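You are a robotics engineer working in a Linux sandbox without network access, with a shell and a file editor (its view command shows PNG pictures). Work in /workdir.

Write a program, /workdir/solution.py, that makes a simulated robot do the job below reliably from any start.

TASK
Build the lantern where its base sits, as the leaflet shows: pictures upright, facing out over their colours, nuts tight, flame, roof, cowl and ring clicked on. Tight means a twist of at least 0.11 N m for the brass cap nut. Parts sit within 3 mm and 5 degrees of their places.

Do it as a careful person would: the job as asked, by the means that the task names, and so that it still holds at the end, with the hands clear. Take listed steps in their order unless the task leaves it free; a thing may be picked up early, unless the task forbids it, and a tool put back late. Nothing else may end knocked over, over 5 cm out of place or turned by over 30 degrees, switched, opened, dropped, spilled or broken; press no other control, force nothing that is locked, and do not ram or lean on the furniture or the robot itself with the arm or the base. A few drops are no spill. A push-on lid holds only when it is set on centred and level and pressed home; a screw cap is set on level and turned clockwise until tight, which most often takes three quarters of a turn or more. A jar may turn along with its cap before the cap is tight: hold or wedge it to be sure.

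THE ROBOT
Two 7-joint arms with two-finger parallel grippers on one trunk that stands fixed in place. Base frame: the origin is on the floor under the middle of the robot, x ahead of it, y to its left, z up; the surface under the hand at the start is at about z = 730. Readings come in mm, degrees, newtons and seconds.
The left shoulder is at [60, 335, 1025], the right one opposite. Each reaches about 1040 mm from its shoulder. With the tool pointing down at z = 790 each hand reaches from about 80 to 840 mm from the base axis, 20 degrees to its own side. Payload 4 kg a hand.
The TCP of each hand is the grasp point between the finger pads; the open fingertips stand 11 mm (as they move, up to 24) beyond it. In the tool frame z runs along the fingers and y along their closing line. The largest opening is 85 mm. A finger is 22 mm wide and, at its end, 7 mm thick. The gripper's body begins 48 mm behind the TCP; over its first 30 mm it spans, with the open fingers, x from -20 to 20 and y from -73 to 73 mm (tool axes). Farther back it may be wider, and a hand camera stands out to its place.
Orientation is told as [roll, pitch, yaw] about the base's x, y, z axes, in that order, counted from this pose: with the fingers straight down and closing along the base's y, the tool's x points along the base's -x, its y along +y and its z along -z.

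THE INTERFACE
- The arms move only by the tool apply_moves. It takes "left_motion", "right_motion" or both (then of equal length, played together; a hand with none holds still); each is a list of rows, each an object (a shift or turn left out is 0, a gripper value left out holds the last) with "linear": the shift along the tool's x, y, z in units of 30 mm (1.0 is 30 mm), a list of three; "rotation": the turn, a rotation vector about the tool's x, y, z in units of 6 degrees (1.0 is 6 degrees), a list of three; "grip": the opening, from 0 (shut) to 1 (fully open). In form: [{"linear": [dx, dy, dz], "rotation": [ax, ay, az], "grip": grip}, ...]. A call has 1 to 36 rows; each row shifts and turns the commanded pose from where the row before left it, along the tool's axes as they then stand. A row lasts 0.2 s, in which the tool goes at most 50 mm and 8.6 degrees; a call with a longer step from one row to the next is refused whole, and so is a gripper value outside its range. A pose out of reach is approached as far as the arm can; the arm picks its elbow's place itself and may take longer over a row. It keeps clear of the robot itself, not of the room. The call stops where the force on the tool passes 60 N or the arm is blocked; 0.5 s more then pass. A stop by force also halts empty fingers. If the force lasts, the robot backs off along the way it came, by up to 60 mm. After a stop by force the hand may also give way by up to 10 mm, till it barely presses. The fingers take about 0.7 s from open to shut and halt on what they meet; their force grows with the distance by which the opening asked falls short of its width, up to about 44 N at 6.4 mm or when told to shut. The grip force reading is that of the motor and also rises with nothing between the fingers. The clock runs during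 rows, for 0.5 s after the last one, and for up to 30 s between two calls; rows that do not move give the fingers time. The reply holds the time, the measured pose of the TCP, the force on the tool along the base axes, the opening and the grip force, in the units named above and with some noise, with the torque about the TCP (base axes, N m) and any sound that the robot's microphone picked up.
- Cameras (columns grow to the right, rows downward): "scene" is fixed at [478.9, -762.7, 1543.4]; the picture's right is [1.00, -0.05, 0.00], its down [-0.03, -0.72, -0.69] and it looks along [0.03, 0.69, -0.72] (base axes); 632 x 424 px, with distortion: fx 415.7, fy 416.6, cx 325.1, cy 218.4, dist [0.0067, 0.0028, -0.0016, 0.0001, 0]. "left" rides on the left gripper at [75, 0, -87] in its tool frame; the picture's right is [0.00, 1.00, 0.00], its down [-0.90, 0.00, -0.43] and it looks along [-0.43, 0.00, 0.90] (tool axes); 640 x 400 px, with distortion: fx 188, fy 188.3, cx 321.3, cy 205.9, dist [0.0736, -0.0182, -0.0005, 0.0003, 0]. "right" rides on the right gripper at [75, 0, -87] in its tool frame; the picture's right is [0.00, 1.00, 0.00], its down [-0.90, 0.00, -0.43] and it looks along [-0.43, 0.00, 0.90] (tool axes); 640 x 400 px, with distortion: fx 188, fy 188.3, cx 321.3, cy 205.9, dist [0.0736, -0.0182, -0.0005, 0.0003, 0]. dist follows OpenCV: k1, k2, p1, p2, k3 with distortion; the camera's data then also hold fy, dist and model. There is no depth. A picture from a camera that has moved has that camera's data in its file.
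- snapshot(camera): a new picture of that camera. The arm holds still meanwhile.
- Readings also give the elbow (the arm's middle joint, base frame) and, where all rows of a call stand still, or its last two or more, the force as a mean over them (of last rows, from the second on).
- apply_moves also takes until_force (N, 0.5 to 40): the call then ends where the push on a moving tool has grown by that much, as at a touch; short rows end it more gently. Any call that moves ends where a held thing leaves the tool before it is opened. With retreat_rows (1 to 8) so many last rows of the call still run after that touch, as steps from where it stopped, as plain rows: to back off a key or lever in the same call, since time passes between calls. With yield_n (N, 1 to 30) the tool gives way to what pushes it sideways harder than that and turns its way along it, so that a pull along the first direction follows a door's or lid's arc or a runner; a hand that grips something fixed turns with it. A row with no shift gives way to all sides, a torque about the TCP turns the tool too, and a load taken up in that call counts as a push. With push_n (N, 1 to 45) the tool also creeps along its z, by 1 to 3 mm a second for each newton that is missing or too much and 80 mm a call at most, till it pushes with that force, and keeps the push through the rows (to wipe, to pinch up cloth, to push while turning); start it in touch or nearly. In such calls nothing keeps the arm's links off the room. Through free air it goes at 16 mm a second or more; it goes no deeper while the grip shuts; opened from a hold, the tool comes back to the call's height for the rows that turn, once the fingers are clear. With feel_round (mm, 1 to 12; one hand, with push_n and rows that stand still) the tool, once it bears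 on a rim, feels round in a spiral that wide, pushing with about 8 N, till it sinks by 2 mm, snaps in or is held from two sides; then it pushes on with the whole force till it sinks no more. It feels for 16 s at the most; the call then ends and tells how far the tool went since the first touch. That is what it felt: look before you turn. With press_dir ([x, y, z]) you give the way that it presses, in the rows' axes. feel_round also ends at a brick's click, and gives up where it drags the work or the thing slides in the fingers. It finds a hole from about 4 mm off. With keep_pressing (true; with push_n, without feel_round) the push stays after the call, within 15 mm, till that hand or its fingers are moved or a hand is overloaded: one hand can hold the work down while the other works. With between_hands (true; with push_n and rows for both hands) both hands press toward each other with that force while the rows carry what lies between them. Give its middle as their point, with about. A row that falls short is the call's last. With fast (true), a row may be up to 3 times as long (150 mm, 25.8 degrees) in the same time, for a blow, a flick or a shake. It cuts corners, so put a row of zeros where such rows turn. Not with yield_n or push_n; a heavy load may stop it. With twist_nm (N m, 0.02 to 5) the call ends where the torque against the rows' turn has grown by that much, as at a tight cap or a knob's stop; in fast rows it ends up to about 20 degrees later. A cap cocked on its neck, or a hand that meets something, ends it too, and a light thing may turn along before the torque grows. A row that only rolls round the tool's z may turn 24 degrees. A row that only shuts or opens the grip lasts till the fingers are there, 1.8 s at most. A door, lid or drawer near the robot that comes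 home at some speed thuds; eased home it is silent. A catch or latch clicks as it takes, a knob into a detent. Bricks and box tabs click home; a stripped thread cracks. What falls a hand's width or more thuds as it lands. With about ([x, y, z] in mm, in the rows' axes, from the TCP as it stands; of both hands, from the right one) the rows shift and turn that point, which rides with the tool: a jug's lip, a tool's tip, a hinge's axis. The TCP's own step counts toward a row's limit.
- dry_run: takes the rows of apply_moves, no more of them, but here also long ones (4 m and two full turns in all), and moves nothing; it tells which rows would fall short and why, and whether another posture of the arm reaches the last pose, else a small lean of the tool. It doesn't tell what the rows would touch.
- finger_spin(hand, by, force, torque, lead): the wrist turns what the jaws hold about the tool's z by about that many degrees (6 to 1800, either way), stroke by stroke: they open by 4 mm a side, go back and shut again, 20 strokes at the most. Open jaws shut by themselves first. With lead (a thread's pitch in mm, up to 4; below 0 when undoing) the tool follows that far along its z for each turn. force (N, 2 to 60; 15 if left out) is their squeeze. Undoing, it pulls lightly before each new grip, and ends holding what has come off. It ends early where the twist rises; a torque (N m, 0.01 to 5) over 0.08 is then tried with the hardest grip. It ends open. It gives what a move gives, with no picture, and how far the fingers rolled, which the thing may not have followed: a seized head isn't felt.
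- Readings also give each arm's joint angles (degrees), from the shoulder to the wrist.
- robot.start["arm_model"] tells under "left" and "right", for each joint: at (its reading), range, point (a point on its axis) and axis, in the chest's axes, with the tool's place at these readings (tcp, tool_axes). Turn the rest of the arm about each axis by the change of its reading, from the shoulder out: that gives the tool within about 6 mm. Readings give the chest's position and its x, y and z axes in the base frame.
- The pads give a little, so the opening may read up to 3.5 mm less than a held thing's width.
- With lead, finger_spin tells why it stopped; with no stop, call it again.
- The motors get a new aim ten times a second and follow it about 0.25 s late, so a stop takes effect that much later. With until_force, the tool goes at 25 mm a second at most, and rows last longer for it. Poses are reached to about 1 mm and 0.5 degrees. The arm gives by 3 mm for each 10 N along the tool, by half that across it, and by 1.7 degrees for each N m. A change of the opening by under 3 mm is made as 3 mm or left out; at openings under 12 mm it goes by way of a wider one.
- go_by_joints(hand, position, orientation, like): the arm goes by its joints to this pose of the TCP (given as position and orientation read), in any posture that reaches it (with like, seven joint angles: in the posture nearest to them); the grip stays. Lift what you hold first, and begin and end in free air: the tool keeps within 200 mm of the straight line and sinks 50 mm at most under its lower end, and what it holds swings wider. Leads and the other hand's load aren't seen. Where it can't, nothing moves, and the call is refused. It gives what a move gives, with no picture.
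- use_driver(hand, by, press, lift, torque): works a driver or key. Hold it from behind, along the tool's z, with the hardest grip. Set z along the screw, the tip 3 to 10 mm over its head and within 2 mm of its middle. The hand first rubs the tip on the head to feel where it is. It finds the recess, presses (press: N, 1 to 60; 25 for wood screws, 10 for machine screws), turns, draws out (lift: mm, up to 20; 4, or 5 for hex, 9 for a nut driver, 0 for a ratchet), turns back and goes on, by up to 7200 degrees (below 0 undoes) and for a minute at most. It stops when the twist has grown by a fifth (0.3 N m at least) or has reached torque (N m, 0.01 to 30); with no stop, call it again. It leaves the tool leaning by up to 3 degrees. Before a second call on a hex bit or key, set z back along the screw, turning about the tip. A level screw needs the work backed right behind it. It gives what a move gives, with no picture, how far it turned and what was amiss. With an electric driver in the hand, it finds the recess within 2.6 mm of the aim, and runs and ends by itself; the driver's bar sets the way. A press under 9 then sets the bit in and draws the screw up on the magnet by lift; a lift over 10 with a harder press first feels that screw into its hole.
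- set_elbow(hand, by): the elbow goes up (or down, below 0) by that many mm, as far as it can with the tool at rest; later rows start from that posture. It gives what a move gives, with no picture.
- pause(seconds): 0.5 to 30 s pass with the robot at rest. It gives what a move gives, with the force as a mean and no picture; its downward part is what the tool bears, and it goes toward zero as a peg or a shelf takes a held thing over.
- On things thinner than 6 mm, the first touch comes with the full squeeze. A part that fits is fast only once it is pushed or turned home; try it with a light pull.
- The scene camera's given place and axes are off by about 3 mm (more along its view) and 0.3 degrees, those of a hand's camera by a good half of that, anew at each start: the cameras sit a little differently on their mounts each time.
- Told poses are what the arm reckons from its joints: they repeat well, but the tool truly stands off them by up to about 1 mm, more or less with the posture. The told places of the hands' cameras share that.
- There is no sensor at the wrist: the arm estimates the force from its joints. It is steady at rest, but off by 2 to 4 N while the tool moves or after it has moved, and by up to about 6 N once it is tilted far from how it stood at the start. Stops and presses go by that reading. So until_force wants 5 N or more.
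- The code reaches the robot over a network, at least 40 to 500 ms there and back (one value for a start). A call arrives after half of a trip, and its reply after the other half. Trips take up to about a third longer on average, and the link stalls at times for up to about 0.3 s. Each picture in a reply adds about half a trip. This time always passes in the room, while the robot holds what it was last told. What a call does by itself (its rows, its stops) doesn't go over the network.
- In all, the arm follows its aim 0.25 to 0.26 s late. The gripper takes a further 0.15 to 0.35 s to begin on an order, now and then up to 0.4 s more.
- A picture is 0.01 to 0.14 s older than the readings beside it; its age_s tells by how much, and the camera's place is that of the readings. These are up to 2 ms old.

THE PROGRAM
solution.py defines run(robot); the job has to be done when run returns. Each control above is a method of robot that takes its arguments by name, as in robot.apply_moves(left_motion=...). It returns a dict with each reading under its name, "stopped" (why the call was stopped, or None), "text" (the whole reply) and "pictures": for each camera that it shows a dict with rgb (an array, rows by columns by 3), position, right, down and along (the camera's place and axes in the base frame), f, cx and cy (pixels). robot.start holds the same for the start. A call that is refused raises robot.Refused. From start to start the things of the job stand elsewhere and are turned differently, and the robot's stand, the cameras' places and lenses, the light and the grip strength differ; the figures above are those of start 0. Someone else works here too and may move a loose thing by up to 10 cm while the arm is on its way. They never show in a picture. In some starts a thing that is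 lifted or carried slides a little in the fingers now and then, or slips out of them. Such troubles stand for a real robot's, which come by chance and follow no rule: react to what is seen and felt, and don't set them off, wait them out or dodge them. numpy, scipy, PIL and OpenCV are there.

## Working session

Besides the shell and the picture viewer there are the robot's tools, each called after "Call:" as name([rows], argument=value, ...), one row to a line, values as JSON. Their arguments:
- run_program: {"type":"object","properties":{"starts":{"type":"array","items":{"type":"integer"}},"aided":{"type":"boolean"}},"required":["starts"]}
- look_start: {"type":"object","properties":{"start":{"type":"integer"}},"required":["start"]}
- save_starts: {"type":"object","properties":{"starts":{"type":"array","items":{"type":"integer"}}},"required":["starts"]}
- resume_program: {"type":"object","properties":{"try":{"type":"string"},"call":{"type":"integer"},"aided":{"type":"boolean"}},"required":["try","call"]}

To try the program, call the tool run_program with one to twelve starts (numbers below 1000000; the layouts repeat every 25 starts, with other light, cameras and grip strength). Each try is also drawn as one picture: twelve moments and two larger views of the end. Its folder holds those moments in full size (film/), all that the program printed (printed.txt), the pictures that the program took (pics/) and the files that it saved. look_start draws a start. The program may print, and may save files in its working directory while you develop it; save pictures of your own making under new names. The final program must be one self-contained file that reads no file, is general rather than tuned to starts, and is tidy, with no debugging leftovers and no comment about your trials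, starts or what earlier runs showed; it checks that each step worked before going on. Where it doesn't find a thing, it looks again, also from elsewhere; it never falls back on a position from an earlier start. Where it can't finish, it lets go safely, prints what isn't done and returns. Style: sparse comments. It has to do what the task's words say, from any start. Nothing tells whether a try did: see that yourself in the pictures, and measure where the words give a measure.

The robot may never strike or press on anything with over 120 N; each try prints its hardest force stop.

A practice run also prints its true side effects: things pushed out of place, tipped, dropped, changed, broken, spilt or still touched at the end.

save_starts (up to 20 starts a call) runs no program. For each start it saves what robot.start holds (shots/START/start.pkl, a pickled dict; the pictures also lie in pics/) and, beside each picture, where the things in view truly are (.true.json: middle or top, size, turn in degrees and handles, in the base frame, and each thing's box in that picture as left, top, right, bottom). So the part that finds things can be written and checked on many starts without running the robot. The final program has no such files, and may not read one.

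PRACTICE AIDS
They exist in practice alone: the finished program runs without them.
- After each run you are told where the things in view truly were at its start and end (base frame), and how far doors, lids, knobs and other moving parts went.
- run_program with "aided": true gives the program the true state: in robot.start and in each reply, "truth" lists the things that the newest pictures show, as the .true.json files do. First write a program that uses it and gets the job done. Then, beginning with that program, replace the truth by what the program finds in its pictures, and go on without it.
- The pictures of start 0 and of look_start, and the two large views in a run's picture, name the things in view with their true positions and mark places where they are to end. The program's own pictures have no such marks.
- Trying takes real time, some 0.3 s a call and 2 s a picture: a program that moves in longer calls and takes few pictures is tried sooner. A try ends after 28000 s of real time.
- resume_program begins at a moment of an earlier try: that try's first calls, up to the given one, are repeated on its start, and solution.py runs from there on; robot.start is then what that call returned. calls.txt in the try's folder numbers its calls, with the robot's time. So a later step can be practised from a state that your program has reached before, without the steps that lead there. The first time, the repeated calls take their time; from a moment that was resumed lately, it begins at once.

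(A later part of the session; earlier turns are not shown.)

```bash
cd /workdir && cat src/f_*.py src/g_*.py
```

```text
# ---------------------------------------------------------------- an arm

UPPER_ARM, FOREARM, WRIST = 420.8, 314.4, 309.5


class Mishap(Exception):
    """A step went wrong in a way that another try may mend."""


class Slipped(Mishap):
    """The held part has left the fingers."""


class NoWay(Mishap):
    """Things stand in every path to a pose."""


class Lost(Exception):
    """The job cannot be finished."""


def tool_pose(position, yaw, lean=0):
    """Fingers down with the camera looking along `yaw`; a positive lean brings the camera on top."""
    return shift(position) @ turn(yaw * Z) @ turn(lean * Y) @ DOWN


def raised(pose, height):
    return shift(height * Z) @ pose


def withdrawn(tool, distance):
    """The tool pose moved up as steeply as the plane of its pads allows."""
    return shift(distance * unit(Z - tool[2, 1] * tool[:3, 1])) @ tool


def straight(a, b, step):
    """Poses from a, left out, to b."""
    count = max(1, int(np.ceil(np.divide(apart(a, b), (step, 8.4)).max())))
    move, spin = b[:3, 3] - a[:3, 3], rotation_vector(inverse(a) @ b)
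    return [shift(move * k / count) @ a @ turn(spin * k / count) for k in range(1, count + 1)]


def rows_through(poses):
    return [{'linear': list(local(a, b[:3, 3]) / 30), 'rotation': list(rotation_vector(inverse(a) @ b) / 6)}
            for a, b in zip(poses, poses[1:])]


class Arm:
    def __init__(self, robot, side):
        self.robot, self.side, self.reply = robot, side, robot.start
        in_chest = self.reply['arm_model'][side]['point'][1]
        self.shoulder = np.dot(in_chest, self.reply['chest axes']) + self.reply['chest position']
        self.sign = np.sign(in_chest[1])
        self.bias, self.mount, self.grey = np.zeros(3), np.eye(4), np.zeros(3)
        self.aim = self.pose
        self.part = self.hold = self.width = None
        self.sounds = ''

    @property
    def pose(self):
        pose = shift(self.reply[self.side + '_position'] + self.bias)
        pose[:3, :3] = Rotation.from_euler('xyz', self.reply[self.side + '_orientation'], degrees=True).as_matrix()
        return pose @ DOWN

    @property
    def gap(self):
        return float(np.clip(self.reply[self.side + '_finger_gap'], 0, FULL_GAP))

    @property
    def force(self):
        return np.array(self.reply[self.side + '_contact_force'])

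    @property
    def hand(self):
        return Thing(hand_shape(round(self.gap)), self.pose)

    @property
    def rest(self):
        return tool_pose(self.shoulder + (390, 190 * self.sign, -25), 180)

    @property
    def tangled(self):
        """Whether the shoulder or the wrist has flipped out of the posture that all plans count on."""
        joints = self.reply[self.side + '_joint angles']
        return joints[1] < 0 or abs(joints[2]) > 110 or abs(joints[4]) > 100

    def wrist(self, pose):
        return pose[..., :3, 3] - WRIST * pose[..., :3, 2]

    def elbow(self, pose):
        way = self.wrist(pose) - self.shoulder
        stretch = norm(way, axis=-1, keepdims=True)
        along, share = way / stretch, np.minimum((UPPER_ARM ** 2 - FOREARM ** 2 + stretch ** 2) / (2 * stretch), UPPER_ARM)
        return self.shoulder + share * along + np.sqrt(UPPER_ARM ** 2 - share ** 2) * unit(Z - along * along[..., 2:])

    def bones(self, pose):
        joints = [self.shoulder, self.elbow(pose), self.wrist(pose), carry(pose, -160 * Z)]
        return join(outline(joints, 40))[0]

    def posture(self, pose):
        """Stretch of the arm, bend of the wrist and roll of the hand, with the elbow up."""
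        wrist = self.wrist(pose)
        forearm = unit(wrist - self.elbow(pose))
        x, y, z = np.einsum('...i,...ij->j...', forearm, pose[..., :3, :3])
        downward = np.sign(forearm[..., 2] * z - pose[..., 2, 2])
        return norm(wrist - self.shoulder, axis=-1), np.degrees(np.arccos(z)), bearing(downward * np.array([x, y]))

    def strain(self, pose):
        """Small in mid-range, 1 at the limit of the arm's joints."""
        stretch, bend, roll = self.posture(pose)
        return np.abs([(stretch - 515) / 216, (bend - 66) / 45, roll / 156]).max(0) ** 8

    def eased(self, pose):
        """The pose, leaning towards the shoulder as far as it must to be in reach."""
        for _ in range(25):
            stretch, bend, _ = self.posture(pose)
            if stretch < 731 and bend < 112:
                break
            pose = pose @ turn(2 * unit(swing(Z, local(pose, 2 * pose[:3, 3] - self.shoulder))))
        return pose

    def aloft(self, pose):
        """The pose, moved to a height where the arm may change its posture."""
        return self.eased(raised(pose, max(self.shoulder[2] + 45 - pose[2, 3], 0)))

    def sweep(self, a, b):
        """Poses from a, left out, to b, rolling the way that the wrist can."""
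        ends = []
        for pose in a, b:
            lean = swing(-Z, pose[:3, 2])
            yaw = bearing(-(turn(-lean) @ pose)[:3, 0])
            expected = self.posture(pose)[2] + bearing(self.wrist(pose) - self.shoulder) + 180
            ends.append(np.r_[pose[:3, 3], lean, expected + (yaw - expected + 180) % 360 - 180])
        change = ends[1] - ends[0]
        count = int(max(norm(change[:3]) / 34, (norm(change[3:6]) + abs(change[6])) / 8.3)) + 1
        return [self.eased(shift(v[:3]) @ turn(v[3:6]) @ turn(v[6] * Z) @ DOWN)
                for v in np.linspace(*ends, count + 1)[1:]]

    def call(self, control, **arguments):
        try:
            self.reply = getattr(self.robot, control)(**arguments)
        except self.robot.Refused as refusal:
            raise Mishap(f'the robot refused a move: {refusal}')
        stopped = self.reply['stopped'] or ''
        self.sounds += ''.join(row for row in self.reply['text'].splitlines() if row.startswith('heard'))
        if stopped or control != 'apply_moves':
            self.aim = self.pose
        if self.part:
            self.part.pose = self.pose @ self.hold
            if 'left the tool' in stopped or self.gap < 0.5 * self.width:
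                part, self.part, self.aim = self.part, None, self.pose
                raise Slipped(f'the {part.name} slipped out')
        return stopped

    def send(self, rows, **options):
        return self.call('apply_moves', **{self.side + '_motion': rows}, **options)

    def manages(self, poses):
        rows = rows_through([self.aim] + poses[:-1:1 + len(poses) // 35] + poses[-1:])
        return 'fall short' not in self.robot.dry_run(**{self.side + '_motion': rows})['text']

    def follow(self, poses, gap=None, step=36.0, slack=18, **options):
        """Moves through the poses, setting the gap after the first; tells whether one of the options stopped it."""
        legs = [straight(a, b, step) for a, b in zip([self.aim] + poses, poses)]
        path = sum(legs, [])
        rows = rows_through([self.aim] + path)
        if gap is not None:
            rows[len(legs[0])]['grip'] = min(gap / FULL_GAP, 1.0)
        for first in range(0, len(rows), 36):
            stopped, end = self.send(rows[first:first + 36], **options), path[first:first + 36][-1]
            if stopped and options:
                return True
            if stopped or np.greater(apart(self.pose, end), (slack, 8)).any():
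                self.aim = self.pose
                raise Mishap(f'the {self.side} arm was held up')
            self.aim = end
        return False

    def settle(self, pose, point=(0, 0, 20), within=0.3):
        """Corrects the hand till a point that rides with it is where this pose would have it."""
        for _ in range(4):
            if norm(carry(self.pose, point) - carry(pose, point)) < within and apart(self.pose, pose)[1] < 0.4:
                break
            self.aim = self.pose
            self.follow([pose, pose])
        self.aim = pose

    def feel(self, pose, step, force=7):
        """Goes straight to the pose unless something bears against the hand; tells whether it got there."""
        while True:
            before = self.pose
            if not self.follow([pose], step=step, until_force=force):
                return True
            if apart(before, self.pose)[0] < 1.2:
                return False
            step = min(step, 1.5) if apart(self.pose, pose)[0] < 30 else step

    def feel_round(self):
        self.send([{}] * 2, push_n=8, press_dir=list(-self.pose[2, :3]), feel_round=3)
        self.aim = self.pose

    def bear_down(self):
        """Presses harder and harder, giving way sideways, till something snaps."""
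        start, idle = self.pose, self.force
        while 'snap' not in self.sounds and self.force[2] < 50 and self.pose[2, 3] > start[2, 3] - 8:
            self.follow([shift(*0.2 * (self.force - idle)[:2], -3) @ self.aim] * 2, step=1.5, slack=70)
        self.follow([self.pose], step=8)

    def come_to_rest(self):
        for _ in range(5):
            before = self.pose
            self.send([{}])
            if apart(before, self.pose)[0] < 0.4:
                break

    def set_gap(self, gap):
        self.send([{'grip': min(gap / FULL_GAP, 1.0)}])

    def unfold(self, pose):
        """Goes to the pose by its joints, and ends with the elbow up."""
        heading, roll = bearing(self.wrist(pose) - self.shoulder), self.posture(pose)[2]
        self.call('go_by_joints', hand=self.side, position=list(pose[:3, 3] - self.bias),
                  orientation=list(Rotation.from_matrix((pose @ DOWN)[:3, :3]).as_euler('xyz', degrees=True)),
                  like=[-heading * self.sign, 30, 0, 80, 0, 70, -roll * self.sign])

    def look(self):
        return View(self.robot.snapshot(camera=self.side)['pictures'][self.side], self)


# ---------------------------------------------------------------- planning

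ROOMY = 14.0
SLIDE = 15.0
BOARD_RIM = join(outline([(x, y, BOARD) for x, y in [BOARD_LOW, (BOARD_LOW[0], BOARD_HIGH[1]), BOARD_HIGH,
                                                     (BOARD_HIGH[0], BOARD_LOW[1]), BOARD_LOW]], 5))[0]
LEAFLET_ZONE = carry(turn(-68 * Y), plane((0, -400), (320, 400), 16, 0).reshape(-1, 3)) + TABLE * Z


class Space:
    """Tells how much room a shape has among things."""

    def __init__(self, scene, things):
        self.scene, self.things = scene, things
        self.points = np.vstack([carry(thing.pose, thing.shape.points) for thing in things]
                                + [carry(scene.site, BOARD_RIM), carry(scene.site, LEAFLET_ZONE + scene.depth * X)])

    def room(self, shape, pose, over_floor=0):
        points = coordinates(pose, self.points)
        near = points[:, (np.abs(points - shape.centre[:, None]) < shape.half[:, None] + 25).all(0)].T
        corners = carry(pose, shape.corners)
        return min(shape.distance(near).min() if len(near) else 25, 25,
                   np.min(corners[:, 2] - self.scene.floor(corners)) + over_floor)

    def passage(self, gap, poses):
        """Least room for a hand on its way out into the open; its fingertips may come close to the floor."""
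        least = np.inf
        for pose in poses:
            room = self.room(hand_shape(round(gap)), pose, 5)
            least = min(least, room)
            if not 1 <= room < 25:
                break
        return least

    def route(self, arm, goal, gap):
        """A path that rises, crosses and sinks to the goal with room to spare; the gap changes while it crosses."""
        def least_room(poses, gaps, enough, sag=0):
            riders = [(hand_shape(g), np.eye(4), 0) for g in set(np.round(gaps))]
            riders += [(arm.part.shape, arm.hold, sag * min(arm.part.shape.half[2] / 30, 1))] if arm.part else []
            least = np.inf
            for a, b in zip(poses, poses[1:]):
                for pose in straight(a, b, 16):
                    least = min([least] + [self.room(shape, raised(pose @ at, -low)) for shape, at, low in riders])
                    if least < enough:
                        return least
            return least

        start, best = arm.aim, (0.5, None)
        heights = np.array([start[2, 3], goal[2, 3]])
        for pull, extra in itertools.product((0, 120), (None, 0, 25, 50, 80, 110, 150, 190, 240)):
            lifts = (0, 0) if extra is None else heights.max() + extra - heights
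            first, last = (arm.eased(raised(pose, lift)) for pose, lift in zip((start, goal), lifts))
            across = arm.sweep(first, last)
            if pull:
                middle = shift(-pull * X) @ across[len(across) // 2]
                across = arm.sweep(first, middle) + arm.sweep(middle, last)
            room = least_room([first] + across, (arm.gap, gap), best[0], SLIDE)
            if room > best[0] and least_room([start, first], [arm.gap], 0) > 0 < least_room([goal, last], [gap], 0):
                waiting = [last] * (6 - len(across)) if abs(gap - arm.gap) > 3 else []
                best = room, [first] + across + waiting + [goal, goal]
                if room >= ROOMY:
                    break
        if best[1] is None:
            raise NoWay(f'the {arm.side} hand has no clear way')
        return best[1]

    def viewpoints(self, arm, targets, through, distance, slant, unlike=(), bother=lambda pose: 0):
        """Poses, the best first, from which the camera sees the targets at about this slant and unlike other lines."""
        middle, queue = np.mean(targets, 0), []
        for yaw, lean, inward, far in itertools.product(range(0, 360, 30), (-20, 0, 20, 40, 60, 75), (2, 22),
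                                                        (1, 1.3, 1.7, 2.3)):
            pose = tool_pose(0 * Z, yaw, lean)
            sight = carry(pose @ turn(-inward * Y), Z)
            pose = shift(middle - far * distance * sight - carry(pose, CAMERA_AT)) @ pose
            if arm.strain(pose) < 1:
                cost = arm.strain(pose) + 3 * far + abs(angle(sight, -Z) - slant) / 20 + apart(arm.aim, pose)[1] / 120
                cost += bother(pose) + sum(3 * (sight @ unit(other)) ** 4 for other in unlike)
                heapq.heappush(queue, (cost, len(queue), False, pose))
        screens = [thing for thing in self.things if thing not in through]
        while queue and queue[0][0] < np.inf:
            cost, index, checked, pose = heapq.heappop(queue)
            if checked:
                yield pose
            elif self.room(hand_shape(FULL_GAP), pose) > ROOMY + 4:
                hidden = np.any([screen.hides(carry(pose, CAMERA_AT), targets, 0) for screen in screens], 0)
                heapq.heappush(queue, (cost + 8 * hidden.mean(), index, True, pose))


@functools.lru_cache(None)
def attitude_on(pinch, stance, pitch):
    return pinch.stances[stance] @ tool_pose(np.mean(pinch.span) * Z, 0, pitch)


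@functools.lru_cache(None)
def grips(kind, pinch, stance, pitch):
    """Tool poses on the part that leave the fingers free to shut, the longest line of contact first."""
    attitude = attitude_on(pinch, stance, pitch)
    across, depth, _ = plane((-21, -15), (21, 27), 1.4, 0).reshape(-1, 3).T[..., None]
    tip = fingertip(pinch.width)
    x, _, z = np.outer(attitude[2, :3], spaced(*pinch.span, 1) - np.mean(pinch.span))
    margins = np.minimum(11 - np.abs(x - across), 16 - np.abs(depth - z - 16))
    worth = np.sum(0.7 * ramp(margins, 0, 4) + 0.3 * ramp(margins, 4, 9), 1)
    order = np.argsort(-worth)[:np.sum(worth > 3)]
    across, depth, worth = across[order], depth[order], worth[order]
    x, y, z = local(attitude, kind.points).T
    beside = np.abs(np.abs(y) - pinch.width / 2 - 12.2) < 10
    fouled = ((np.abs(x[beside] - across) < 13) & (z[beside] < depth + 2)).any(1)
    fouled |= ((np.abs(x - across) < 20) & (z < depth - tip - 44)).any(1)
    poses = np.tile(attitude, (len(worth), 1, 1))
    poses[:, :3, 3] = carry(attitude, np.c_[across, 0 * across, depth - tip])
    return poses[~fouled], worth[~fouled]


def cramp(room):
    return np.inf if room < 1 else (max(6 - room, 0) / 3) ** 2


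def backed(pose, distance):
    return pose @ shift(-distance * Z)


def effort(arm, tools, lift):
    """Cost of working at tool poses and leaving them, endless where the arm cannot."""
    strain = arm.strain(np.array([tools, raised(tools, lift)])).max(0)
    lean, crossing = np.arccos(np.clip(-tools[..., 2, 2], -1, 1)), np.maximum(-arm.sign * arm.wrist(tools)[..., 1], 0)
    return np.where(strain < 1, strain + 0.9 * lean ** 2 + 3 * tools[..., 2, 1] ** 2 + crossing / 150, np.inf)


class Transfer:
    """One way to take a part and bring it to a goal."""

    def __init__(self, arm, grip, width, cost):
        self.arm, self.grip, self.width, self.cost = arm, grip, width, cost
        self.opening = self.goal = None


def possible_grips(scene, arms, part, pinch, step, clear):
    """Grips whose fingertips keep off the floor here and, as `clear` tells, off what lies under the goal."""
    tip = fingertip(pinch.width)
    tips = np.transpose([(x, side * (pinch.width / 2 + out), tip - back, 1) for x in (-11, 11) for side in (-1, 1)
                         for out, back in [(0, 0), (12, 0), (18, 8)]])
    for stance, pitch in itertools.product(range(len(pinch.stances)), range(-180, 180, step)):
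        roughs = backed(part.pose @ pinch.spins @ attitude_on(pinch, stance, pitch), 15)
        handy = (np.abs(roughs[:, 2, 1]) < 0.55) & (roughs[:, 2, 2] < -0.4)
        able = np.transpose([handy & (arm.strain(roughs) < 2) for arm in arms])
        for k in np.flatnonzero(able.any(1)):
            poses, worth = grips(part.shape, pinch, stance, pitch)
            on_part = np.swapaxes(pinch.spins[k] @ poses @ tips, 1, 2)[..., :3]
            corners, approach = carry(part.pose, on_part), roughs[k, :3, 2] @ part.pose[:3, :3]
            room = np.minimum(corners[..., 2] - scene.floor(corners, 2), clear(on_part, approach))
            for index, side in itertools.product(np.flatnonzero(room.min(1) > pinch.clearance)[:1], np.flatnonzero(able[k])):
                grip, lever = pinch.spins[k] @ poses[index], norm(pinch.stances[stance][:2, 3])
                cost = 12 / worth[index] + lever / 25 + effort(arms[side], part.pose @ grip, 25)
                cost += sum(np.less(apart(part.pose @ grip, tool), 30).all() for tool in part.tried)
                yield Transfer(arms[side], grip, pinch.width, cost)


def plan_transfer(arms, part, goals, space, sunk=0, entry=0, step=9):
    """The easiest transfer of the part to one of the goals, lowered by `entry` to end `sunk` deep; or None."""
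    upright = goals[0][2, 2] > 0.9

    def clear_at_goal(points, approach):
        if upright:
            return points[..., 2] - sunk
        up = goals[np.argmin(goals[:, 2, :3] @ approach), 2, :3]
        return points @ up - np.min(part.shape.corners @ up) - sunk

    best, goals = None, np.array(goals)
    pinches = [part.shape.pinch] if part.pose[2, 2] > 0.7 else part.shape.pinches_lying
    transfers = [way for pinch in pinches for way in possible_grips(space.scene, arms, part, pinch, step, clear_at_goal)]
    for transfer in sorted(transfers, key=lambda option: option.cost):
        arm, tool, bound = transfer.arm, part.pose @ transfer.grip, best.cost if best else 12
        if transfer.cost >= bound:
            break
        ends = goals @ transfer.grip
        level = np.flatnonzero((ends[:, 2, 2] < -0.4) & (np.abs(ends[:, 2, 1]) < np.abs(ends[:, 2, 1]).min() + 0.05))
        rolls = np.abs(arm.posture(ends[level])[2] - arm.posture(tool)[2])
        options = sorted(zip(effort(arm, ends[level], entry + 15) + rolls / 500, level))
        if not options or transfer.cost + options[0][0] >= bound or space.passage(transfer.width + 8, [tool]) < 1:
            continue
        way = [arm.eased(withdrawn(tool, distance)) for distance in (0, 12, 28, 45)]
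        way += [arm.eased(raised(way[-1], height)) for height in range(16, 130, 16)]
        cramped, transfer.opening = min((cramp(space.passage(transfer.width + spare, way)) + cost, transfer.width + spare)
                                        for spare, cost in [(18, 0), (8, 0.5)])
        transfer.cost, taking = bound, transfer.cost + cramped
        for cost, k in options:
            if taking + cost < transfer.cost:
                way = [raised(ends[k], height) for height in np.arange(0, entry + 130, 14)]
                cost += taking + cramp(space.passage(transfer.width + 10, way)) / 4
                if cost < transfer.cost:
                    transfer.cost, transfer.goal, best = cost, goals[k], transfer
    if step > 3 and not (best and best.cost < 5):
        return plan_transfer(arms, part, goals, space, sunk, entry, 3)
    return best


def free_spots(space, near):
    """The most open places on either half of the board, away from tall things above all."""
    spots = []
    for side in -1, 1:
        grid = carry(space.scene.site, plane((BOARD_LOW[0] + 55, 0), (30, 320), 12, BOARD).reshape(-1, 3) * (1, side, 1))
        offsets = space.points[space.points[:, 2] > grid[0, 2] + 2][::6] - grid[:, None]
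        gaps = norm(offsets[..., :2], axis=2)
        worth = (4 * np.minimum(gaps.min(1), 60) + np.minimum((gaps - offsets[..., 2]).min(1), 75)
                 - norm(grid - near, axis=1) / 20)
        for _ in range(2):
            index = np.argmax(worth)
            if gaps[index].min() > 38:
                spots.append((worth[index], grid[index]))
            worth[norm(grid - grid[index], axis=1) < 60] = -np.inf
    return [spot for _, spot in sorted(spots, key=lambda spot: -spot[0])]


def plan_detour(arms, part, space):
    """A transfer to an open place: upright if that is easy, or else lying crosswise, which is easy to stand up."""
    kind, spots, best = part.shape, free_spots(space, part.centre), None
    upright = [turn(yaw * Z) for yaw in range(0, 360, 30)]
    crosswise = [turn(yaw * Z) @ turn(tilt * X) @ repeat for yaw in (-25, 0, 25, 155, 180, 205)
                 for tilt in kind.tilts[1:2] for repeat in kind.repeats]
    elsewhere = [spot for spot in spots if norm(spot - part.centre) > 45][:1 if part.detours else None]
    for attitudes, places, drop, bother in [(upright, spots, 0, 0), (upright, spots, 3.5, 1.2),
                                            (crosswise, elsewhere, 1.5, 4.5 + 2 * part.detours)]:
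        if attitudes and places and not (best and best.cost < bother + 1):
            poses = [space.scene.laid(kind, attitude, places[0]) for attitude in attitudes]
            goals = [shift(place - places[0] + drop * Z) @ pose for place in places for pose in poses]
            if transfer := plan_transfer(arms, part, goals, space, -drop):
                transfer.cost += bother
                best = best if best and best.cost < transfer.cost else transfer
    return best
```

```bash
cd /workdir && cat src/h_*.py
```

```text
# ---------------------------------------------------------------- building

TABLE_HEIGHT = 730.0
# Places of the left hand over the base, with yaw and lean; the right hand mirrors them.
CALIBRATION_TOUR = [((-10, 70, 180), 90, 10), ((-85, 10, 180), 180, 0), ((-20, 0, 180), 180, 25), ((-20, -40, 180), 270, -25)]
SURVEY_TOURS = {'left': [((-190, 110, 180), 90, 0), ((-200, 260, 180), 90, 10), ((-100, 400, 180), 120, 15),
                         ((60, 240, 190), 180, 30), ((80, 60, 190), 180, 35)],
                'right': [((80, -130, 180), 180, 35), ((30, -450, 160), 180, 20), ((-130, -450, 160), 180, 10),
                          ((-190, -300, 160), 270, 0), ((-190, -130, 170), 270, 0)]}
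SEARCH_ORDER = (FRAME, ROOF, POST, CUP, COWL, BATTERY, FLAME, BODY, RING, NUT)
SEARCH_OFFSETS = [(0, 0, 0), (50, 60, -10), (-30, -70, 0)]
RETRY_OFFSETS = [(0, 0), (0, 0), (0, 0.7), (0, -0.7), (1, 0), (-1, 0), (0, 1.4), (0, -1.4)]


class Builder:
    def __init__(self, robot):
        self.robot = robot
        self.arms = [Arm(robot, 'left'), Arm(robot, 'right')]
        self.scene = None

    def other(self, arm):
        return self.arms[arm is self.arms[0]]

    def space(self, arm, extra=()):
        return Space(self.scene, [*self.scene.known(arm.part), self.other(arm).hand, *extra])

    def move(self, arm, goal, gap=None):
        space = self.space(arm)
        path = space.route(arm, goal, gap or arm.gap)
        if not arm.manages(path):
            for roll in 0, -50, 50:
                if arm.manages(way_up := space.route(arm, arm.aloft(arm.aim @ turn(roll * Z)), arm.gap)):
                    break
            arm.follow(way_up)
            arm.unfold(arm.aloft(goal))
            path = space.route(arm, goal, gap or arm.gap)
        arm.follow(path, gap)

    def take_station(self, arm, poses, space):
        """Moves the open hand to the first of the poses that it has a plain way to; tells whether there was one."""
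        for pose in itertools.islice(poses, 15):
            with contextlib.suppress(NoWay):
                path = space.route(arm, pose, FULL_GAP)
                if arm.strain(np.array(path)).max() < 2.5 + arm.strain(path[0]) and arm.manages(path):
                    arm.follow(path, FULL_GAP)
                    return True
        return False

    def park(self, arm):
        if apart(arm.aim, arm.rest)[0] > 20:
            self.move(arm, arm.rest)
        if arm.tangled:
            arm.unfold(arm.rest)

    def call_up(self, arm):
        self.park(self.other(arm))
        if arm.tangled:
            self.park(arm)

    def look_from(self, arm, pose):
        self.move(arm, arm.eased(pose), FULL_GAP)
        return arm.look()

    # ------------------------------------------------------------ looking

    def find_site(self):
        for ahead, aside in (420, -120), (340, 40), (520, -60):
            for arm in self.arms:
                arm.unfold(tool_pose(arm.shoulder + (ahead, aside * arm.sign, -10), 180, 15))
            views = [arm.look() for arm in self.arms]
            site = find_base(views, TABLE_HEIGHT - TABLE)
            if site is not None:
                return site
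        raise Mishap('the base is not in sight')

    def calibrate(self, arm):
        self.call_up(arm)
        for rise in 0, 15, 30:
            middle = self.scene.site[:3, 3] + rise * Z
            views = [self.look_from(arm, tool_pose(middle + np.multiply(place, (1, arm.sign, 1)), yaw * arm.sign, lean))
                     for place, yaw, lean in CALIBRATION_TOUR]
            guesses = [self.scene.site, find_base(views[1:3], self.scene.site[2, 3])]
            arm.mount, site, support = max((calibrate(views, guess) for guess in guesses if guess is not None),
                                           key=lambda result: result[2])
            if support > 0.55:
                board = carry(site, plane(BOARD_LOW, BOARD_HIGH, 10, BOARD))
                arm.grey = np.median(np.vstack([sample(v.tint, v.project(board))[v.shows(board)] for v in views]), 0)
                return site, views
        raise Mishap(f'the {arm.side} camera does not make out the base')

    def tour(self, arm, offset=0, extra=()):
        self.call_up(arm)
        views = []
        for place, yaw, lean in [*SURVEY_TOURS[arm.side], *extra]:
            pose = tool_pose(carry(self.scene.site, place) + offset, yaw, lean)
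            while self.space(arm).room(hand_shape(FULL_GAP), arm.eased(pose)) < ROOMY:
                pose = shift(-10, 0, 15) @ pose
            views.append(self.look_from(arm, pose))
        return views

    def survey(self):
        """Finds the base, calibrates both cameras on it and finds the parts."""
        self.scene, views, sites = Scene(self.find_site()), [], []
        for arm in self.arms:
            site, seen = self.calibrate(arm)
            sites.append(site)
            views += seen + self.tour(arm)
        site = shift(np.mean(sites, 0)[:3, 3]) @ turn(bearing(np.mean(sites, 0)[:3, 0]) * Z)
        for arm, own in zip(self.arms, sites):
            arm.bias = site[:3, 3] - own[:3, 3]
            arm.aim = arm.pose
        self.scene = Scene(site)
        for offset in SEARCH_OFFSETS[::-1]:
            if self.scene.sort_panels(views):
                break
            views += self.tour(self.arms[0], offset)
        else:
            raise Mishap('the pictures on the panels cannot be made out')
        self.discover(views)

    def discover(self, views):
        for kind in SEARCH_ORDER:
            missing = [part for part in self.scene.parts if part.shape is kind and part.pose is None]
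            if missing:
                self.scene.discover(missing, views)

    def search(self, part):
        for offset in SEARCH_OFFSETS:
            views = []
            for arm in self.arms:
                views += self.tour(arm, offset, [((x, 50 * arm.sign, 210), 180, lean) for x, lean in [(-190, 10), (20, 30)]])
            self.discover(views)
            if part.pose is not None:
                return
        raise Lost(f'the {part.name} is nowhere in sight')

    def inspect(self, part, wary=False):
        """Pictures of a part from different sides: close ones, or wary ones from outside all that it may stand in."""
        radius, views = part.shape.radius, []
        targets = circle(60 if wary else 0.6 * radius, part.centre, 99)[0]
        zone = Thing(Shape(cylinder(170, TABLE, min(2 * radius, 125))), shift(*part.centre[:2], self.scene.site[2, 3]))
        through = [part, zone] if wary else [part]
        for arm in sorted(self.arms, key=lambda arm: norm(arm.shoulder - part.centre)):
            for slant in (45, 45, 10)[len(views):]:
                self.call_up(arm)
                space = self.space(arm, through[1:])
                lines = [part.centre - view.eye for view in views]
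                poses = space.viewpoints(
                    arm, targets, through, (170 if wary else 100) + radius, slant, lines + edgewise(part),
                    lambda pose: np.inf if any(angle(part.centre - carry(pose, CAMERA_AT), line) < 15 for line in lines) else 0)
                if not self.take_station(arm, poses, space):
                    break
                views.append(arm.look())
        if not views:
            raise Mishap(f'no camera gets near the {part.name}')
        return views

    def track_down(self, part):
        """Looks for a part round where it was last known to be, and then everywhere."""
        if part.pose is not None:
            views = self.inspect(part, wary=True)
            score, part.pose = self.scene.recognise(part, views, part.spot)
            if score < 0.6:
                part.pose = None
                self.scene.discover([part], views)
        if part.pose is None:
            self.search(part)

    def locate(self, part):
        """Makes sure of a loose part's pose, searching for it if it is not where it was."""
        for _ in range(3):
            if part.astray or part.pose is None:
                self.track_down(part)
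            views, spot = self.inspect(part), part.spot
            score, pose = self.scene.recognise(part, views, spot)
            if score < 0.62 and len(part.shape.tilts) > 1:
                spot = carry(pose, part.shape.coloured.centre) if score > 0.35 else spot
                score, pose = self.scene.recognise(part, views, spot, thorough=True)
            part.astray = score < 0.42
            if not part.astray:
                flipped = part.shape is PANEL and pose[:3, 1] @ part.pose[:3, 1] < 0
                part.pose = max(pose @ QUARTERS[2 * flipped] @ part.shape.flips, key=lambda pose: pose[2, 2])
                part.inspected = True
                return
        raise Mishap(f'the {part.name} cannot be made out')

    def sight(self, arm, helper):
        """Measures the held part and its mates in the same pictures; returns its seat as the mates truly stand."""
        arm.come_to_rest()
        part, views = arm.part, [hand.look() for hand in (arm, helper) if hand]
        things = self.scene.known(None, part.seat[:3, 3], 200) + [Thing(finger_shape(round(arm.gap)), arm.pose)]
        for view in views:
            self.scene.anchor(view, part.mates, things)
        for mate in part.mates:
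            mate.pose = fit(mate.shape, mate.seat, views, (0.8, 0.8, 0.4, 0.5, 0.5, 2.5), 2.5,
                            others=[thing for thing in things if thing is not mate])[0]
        tool, others = shift(views[0].offset) @ arm.pose, [thing for thing in things if thing is not part]
        pads = tool_pose(carry(tool, (fingertip(arm.gap) - 10) * Z), bearing(tool[:3, 1]) - 90)
        part.pose = fit_held(part.shape, tool @ arm.hold, views, pads, others)
        arm.hold = inverse(tool) @ part.pose
        part.pose = arm.pose @ arm.hold
        return shift(-views[0].offset) @ true_seat(part)

    # ------------------------------------------------------------ handling

    def plan(self, part, things=None):
        """A transfer of the part straight to its seat, or None."""
        if part.pose[2, 2] < 0.8:
            return None
        space = Space(self.scene, things or self.scene.known(part))
        goals = [part.seat @ repeat for repeat in part.shape.repeats]
        return plan_transfer(self.arms, part, goals, space, part.sunk, part.entry)

    def pick(self, part, transfer):
        arm, kind = transfer.arm, part.shape
        part.tried.append(part.pose @ transfer.grip)
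        self.call_up(arm)
        ready = arm.eased(withdrawn(part.pose @ transfer.grip, 45))
        self.move(arm, ready, transfer.opening)
        view, others, part.certain = arm.look(), self.scene.known(part, part.centre, 150), False
        if len(visible_edges(view, kind, part.pose, others)[0]) > 30:
            pose, support = fit(kind, part.pose, [view], (2, 2, 0.2, 0.5, 0.5, 3), 3.5, others=others)
            if support < 0.2:
                raise Mishap(f'the {part.name} has moved')
            part.pose = pose
        part.origin, tool = part.pose, part.pose @ transfer.grip
        arm.follow([withdrawn(tool, 28)], step=10)
        if not self.take_hold(arm, tool, transfer.width):
            arm.set_gap(transfer.opening)
            arm.follow([ready], step=15)
            raise Mishap(f'the fingers missed the {part.name}')
        missed = local(arm.pose, tool[:3, 3]) * (1, 0, 1)
        arm.part, arm.hold = part, shift(missed) @ inverse(transfer.grip)
        self.lift(arm)

    def take_hold(self, arm, tool, width):
        """Feels down to the tool pose and shuts the fingers; tells whether they hold something of this width."""
        arm.width = width
        if arm.feel(withdrawn(tool, 3), 8):
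            arm.follow([tool])
            arm.settle(tool, within=0.7)
            arm.set_gap(0)
        return abs(arm.gap - width) < min(2.5, width / 2)

    def lift(self, arm):
        """Draws the held part straight up, clear of its stand or its seat."""
        part, tool = arm.part, arm.aim
        across, up = np.split(local(part.seat, part.pose[:3, 3]), [2])
        height = max(part.entry + 5 - up[0], 5) if norm(across) < 10 else 25
        if norm(across) < 10 and not arm.feel(raised(tool, height), 5, 12):
            raise Mishap(f'the {part.name} is stuck')
        arm.follow([withdrawn(tool, height), arm.eased(withdrawn(tool, height + 20))], step=12)

    def release(self, arm):
        arm.part = None
        arm.set_gap(arm.width + 10)
        arm.follow([arm.eased(withdrawn(arm.aim, height)) for height in (20, 45)], step=12)

    def put_down(self, arm, goal):
        tool = goal @ inverse(arm.hold)
        self.move(arm, arm.eased(raised(tool, 42)))
        if arm.feel(raised(tool, 4), 5):
            arm.feel(raised(tool, -0.5), 1)
        arm.follow([arm.pose])
        self.release(arm)

    def post_helper(self, arm):
        """Brings the free hand's camera to where it sees the held part and its mates from the side."""
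        helper, part = self.other(arm), arm.part
        wide, _, high = part.shape.corners.max(0)
        targets = carry(part.pose, [(x * wide, 0, z) for x in (-0.8, 0, 0.8) for z in (-20, 0, high / 3, high / 1.5)])
        lowered = Thing(arm.hand.shape, part.seat @ inverse(arm.hold))
        space = Space(self.scene, self.scene.known() + [arm.hand, lowered])
        bones = cKDTree(np.vstack([arm.bones(arm.pose), arm.bones(lowered.pose)]))

        def crowding(pose):
            berth = bones.query(helper.bones(pose))[0].min()
            return np.inf if berth < 160 else max(220 - berth, 0) / 40

        poses = space.viewpoints(helper, targets, [part, lowered], 110 + 0.6 * part.shape.radius, 65,
                                 [part.centre - carry(arm.pose, CAMERA_AT)] + edgewise(part), crowding)
        return helper if self.take_station(helper, poses, space) else None

    def lower(self, arm, seat):
        """Slides the held part down to its seat; returns how far above that it stops."""
        mouth = max(arm.part.entry - 17, -2)
        for height, step in (mouth, 1.2), (min(mouth, 10), 5), (-2, 1.5):
            descent = (arm.aim @ arm.hold)[2, 3] - seat[2, 3] - height
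            if descent > 0.5 and not arm.feel(raised(arm.aim, -descent), step):
                break
        return arm.part.pose[2, 3] - seat[2, 3]

    def insert(self, arm):
        part = arm.part

        def over(seat, height):
            return raised(seat, part.entry + height) @ inverse(arm.hold)

        self.move(arm, arm.eased(over(true_seat(part), 30)))
        helper = self.post_helper(arm)
        for offset in RETRY_OFFSETS:
            seat = self.sight(arm, helper)
            aimed = over(seat @ shift(*offset, 0), 2.5)
            if not arm.feel(aimed, 5):
                aimed = raised(aimed, arm.pose[2, 3] - aimed[2, 3] + 3)
                arm.follow([raised(arm.pose, 3)])
            arm.settle(aimed, arm.hold[:3, 3])
            proud = self.lower(arm, seat)
            if proud > 3 and part.shape is not PANEL:
                arm.feel_round()
                proud = self.lower(arm, seat)
            if 3 < proud < 25:
                proud = self.lower(arm, self.sight(arm, helper))
            if proud < (25 if part.shape is PANEL else 3.5):
                self.release(arm)
                self.confirm(part, part.seat, [hand.look() for hand in (arm, helper) if hand])
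                part.placed = True
                return
            arm.feel(raised(arm.pose, max(part.entry + 7 - proud, 7)), 5, 12)
        raise Mishap(f'the {part.name} does not go home')

    def confirm(self, part, seat, views):
        """Checks in pictures that a part that was let go sits in its seat."""
        others = self.scene.known(part, part.centre, 200)
        pose, support = fit(part.shape, seat, views, (1.5, 1.5, 2, 1.5, 1.5, 3), 4, others=others)
        part.pose = seat
        if support < 0.3 or norm(carry(pose, part.shape.centre) - part.centre) > 5:
            raise Mishap(f'the {part.name} is not seen in its seat')

    def grip_seated(self, part, width, height):
        """Grips a seated part with the fingertips at this height on it, as upright as an arm can; returns that arm."""
        options = []
        for arm, lean in itertools.product(self.arms, range(-20, 21)):
            tools = part.pose @ part.shape.repeats @ backed(tool_pose((height + abs(lean) / 5) * Z, 0, lean), fingertip(width))
            costs = abs(lean) + effort(arm, tools, 3) + np.abs(arm.posture(tools)[2]) / 200
            options.append((costs.min(), arm, tools[costs.argmin()]))
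        _, arm, tool = min(options, key=lambda option: option[0])
        self.call_up(arm)
        self.move(arm, arm.eased(raised(tool, 45)), width + 12)
        arm.follow([arm.eased(raised(tool, 25))], step=10)
        if not self.take_hold(arm, tool, width):
            self.release(arm)
            part.placed = False
            raise Mishap(f'the {part.name} is not in its seat')
        return arm

    def press(self, part):
        if not any('snap' in arm.sounds for arm in self.arms):
            arm = self.grip_seated(part, part.knob[0], part.knob[1] + 1.5)
            arm.bear_down()
            self.release(arm)
            if 'snap' not in arm.sounds:
                part.placed = False
                raise Mishap(f'the {part.name} did not click')
        for arm in self.arms:
            arm.sounds = ''

    def tighten(self, nut):
        arm = self.grip_seated(nut, NUT.pinch.width, 3)
        for _ in range(7):
            arm.call('finger_spin', hand=arm.side, by=1500, force=20, torque=0.16, lead=PITCH / 2)
            slipped_at = re.findall(r'at about ([\d.]+) N m', arm.reply['text'])
            tight = 'rose to the torque' in arm.reply['text'] or any(float(twist) >= 0.13 for twist in slipped_at)
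            if tight or arm.gap < arm.width:
                break
        self.release(arm)
        nut.pose = raised(nut.seat, -THREAD)
        if not tight:
            raise Mishap('a cap nut is not tight yet')
        self.confirm(nut, nut.pose, [arm.look()])

    def recover(self):
        """Puts back what a hand still holds and brings both hands clear."""
        for arm in sorted(self.arms, key=lambda arm: arm.part is not None):
            if arm.part:
                self.lift(arm)
                self.put_down(arm, arm.part.origin)
            try:
                self.park(arm)
            except Mishap:
                arm.feel(arm.eased(raised(backed(arm.aim, 30), 30)), 5, 15)
                self.park(arm)

    def fallen(self, part):
        """Where to look first for a part that has slipped out."""
        for pose in part.origin, part.seat:
            if norm((part.centre - carry(pose, part.shape.centre))[:2]) < 15:
                return pose
        back = 40 * unit((part.origin - part.pose)[:3, 3] * (1, 1, 0))
        return self.scene.laid(part.shape, shift(-part.pose[:3, 3]) @ part.pose, part.centre + back)

    def set_aside(self, part):
        space, options = Space(self.scene, self.scene.known(part)), []
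        for part.pose in part.pose @ part.shape.flips:
            if transfer := plan_detour(self.arms, part, space):
                options.append((transfer, part.pose))
        if not options:
            raise Mishap(f'the {part.name} cannot be reached')
        transfer, part.pose = min(options, key=lambda option: option[0].cost)
        self.pick(part, transfer)
        self.put_down(transfer.arm, transfer.goal)

    def clear_ahead(self, part):
        """Moves a part out while it can be had, if the lantern would hem it in by the time it is due."""
        def cost(things):
            transfer = self.plan(part, things) or plan_detour(self.arms, part, Space(self.scene, things))
            return transfer.cost if transfer else np.inf

        if part.pose is None or norm(local(self.scene.site, part.centre) - 50 * X) > 200:
            return
        if not part.inspected:
            self.locate(part)
        index = self.scene.parts.index(part)
        built = [Thing(earlier.shape, earlier.seat) for earlier in self.scene.parts[:index]]
        left = [later for later in self.scene.parts[index + 1:] if later.pose is not None]
        if cost(self.scene.jig + built + left) > max(cost(self.scene.known(part)) + 0.2, 3):
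            self.locate(part)
            if plan_detour(self.arms, part, Space(self.scene, self.scene.known(part))):
                self.set_aside(part)

    def install(self, part):
        while not part.placed:
            if not part.certain:
                self.locate(part)
            if not part.knob and any(np.less(apart(part.pose, part.seat @ r), (2, 8)).all() for r in part.shape.repeats):
                part.placed = True
            elif transfer := self.plan(part):
                part.seat = transfer.goal
                self.pick(part, transfer)
                self.insert(transfer.arm)
            elif part.detours < 6:
                part.detours += 1
                self.set_aside(part)
            else:
                raise Lost(f'the {part.name} offers no grip')
        if part.shape is NUT:
            self.tighten(part)
        if part.knob:
            self.press(part)
        part.done = True

    def persist(self, step, part, tries=8):
        for attempt in range(tries):
            try:
                if attempt:
                    self.recover()
                return step(part)
            except Mishap as mishap:
                print(f'Trouble: {mishap}.')
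                if isinstance(mishap, Slipped):
                    part.pose, part.astray = self.fallen(part), True
                    part.tried.clear()
        raise Lost(f'the {part.name} could not be fitted')

    def build(self):
        self.survey()
        parts = self.scene.parts
        for previous, part in zip(parts[-1:] + parts, parts):
            if part.shape in (CUP, POST, PANEL) and previous.shape is not part.shape:
                for late in parts:
                    if late.shape in (NUT, COWL, RING):
                        self.persist(self.clear_ahead, late)
            self.persist(self.install, part)

    def stand_back(self):
        for _ in range(3 if self.scene else 0):
            try:
                return self.recover()
            except Mishap as mishap:
                print(f'Trouble: {mishap}.')


def edgewise(part):
    """Sight lines along which a standing panel shows little of itself."""
    return [part.pose[:3, 0]] * 4 if part.shape is PANEL and part.pose[2, 2] > 0.9 else []


def true_seat(part):
    """The part's seat, moved as its mates stand off theirs where it meets them."""
    if not part.mates:
        return part.seat
    mouth = raised(part.seat, part.entry)
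    nominal = np.array([np.clip(local(mouth, mate.seat[:3, 3]), -46, 46) * X for mate in part.mates])
    actual = np.array([carry(inverse(mouth) @ mate.pose @ inverse(mate.seat) @ mouth, point)
                       for mate, point in zip(part.mates, nominal)])
    skew = np.degrees(actual[:, 1] @ nominal[:, 0] / (nominal[:, 0] @ nominal[:, 0] + 1))
    return part.seat @ shift(*actual.mean(0)[:2], 0) @ turn(skew * Z)


def run(robot):
    builder = Builder(robot)
    try:
        builder.build()
    except (Mishap, Lost) as trouble:
        print(f'Stopped: {trouble}.')
    builder.stand_back()
    left = [part.name for part in builder.scene.parts if not part.done] if builder.scene else ['everything']
    print('Not done: ' + ', '.join(left) + '.' if left else 'The lantern is built.')
```

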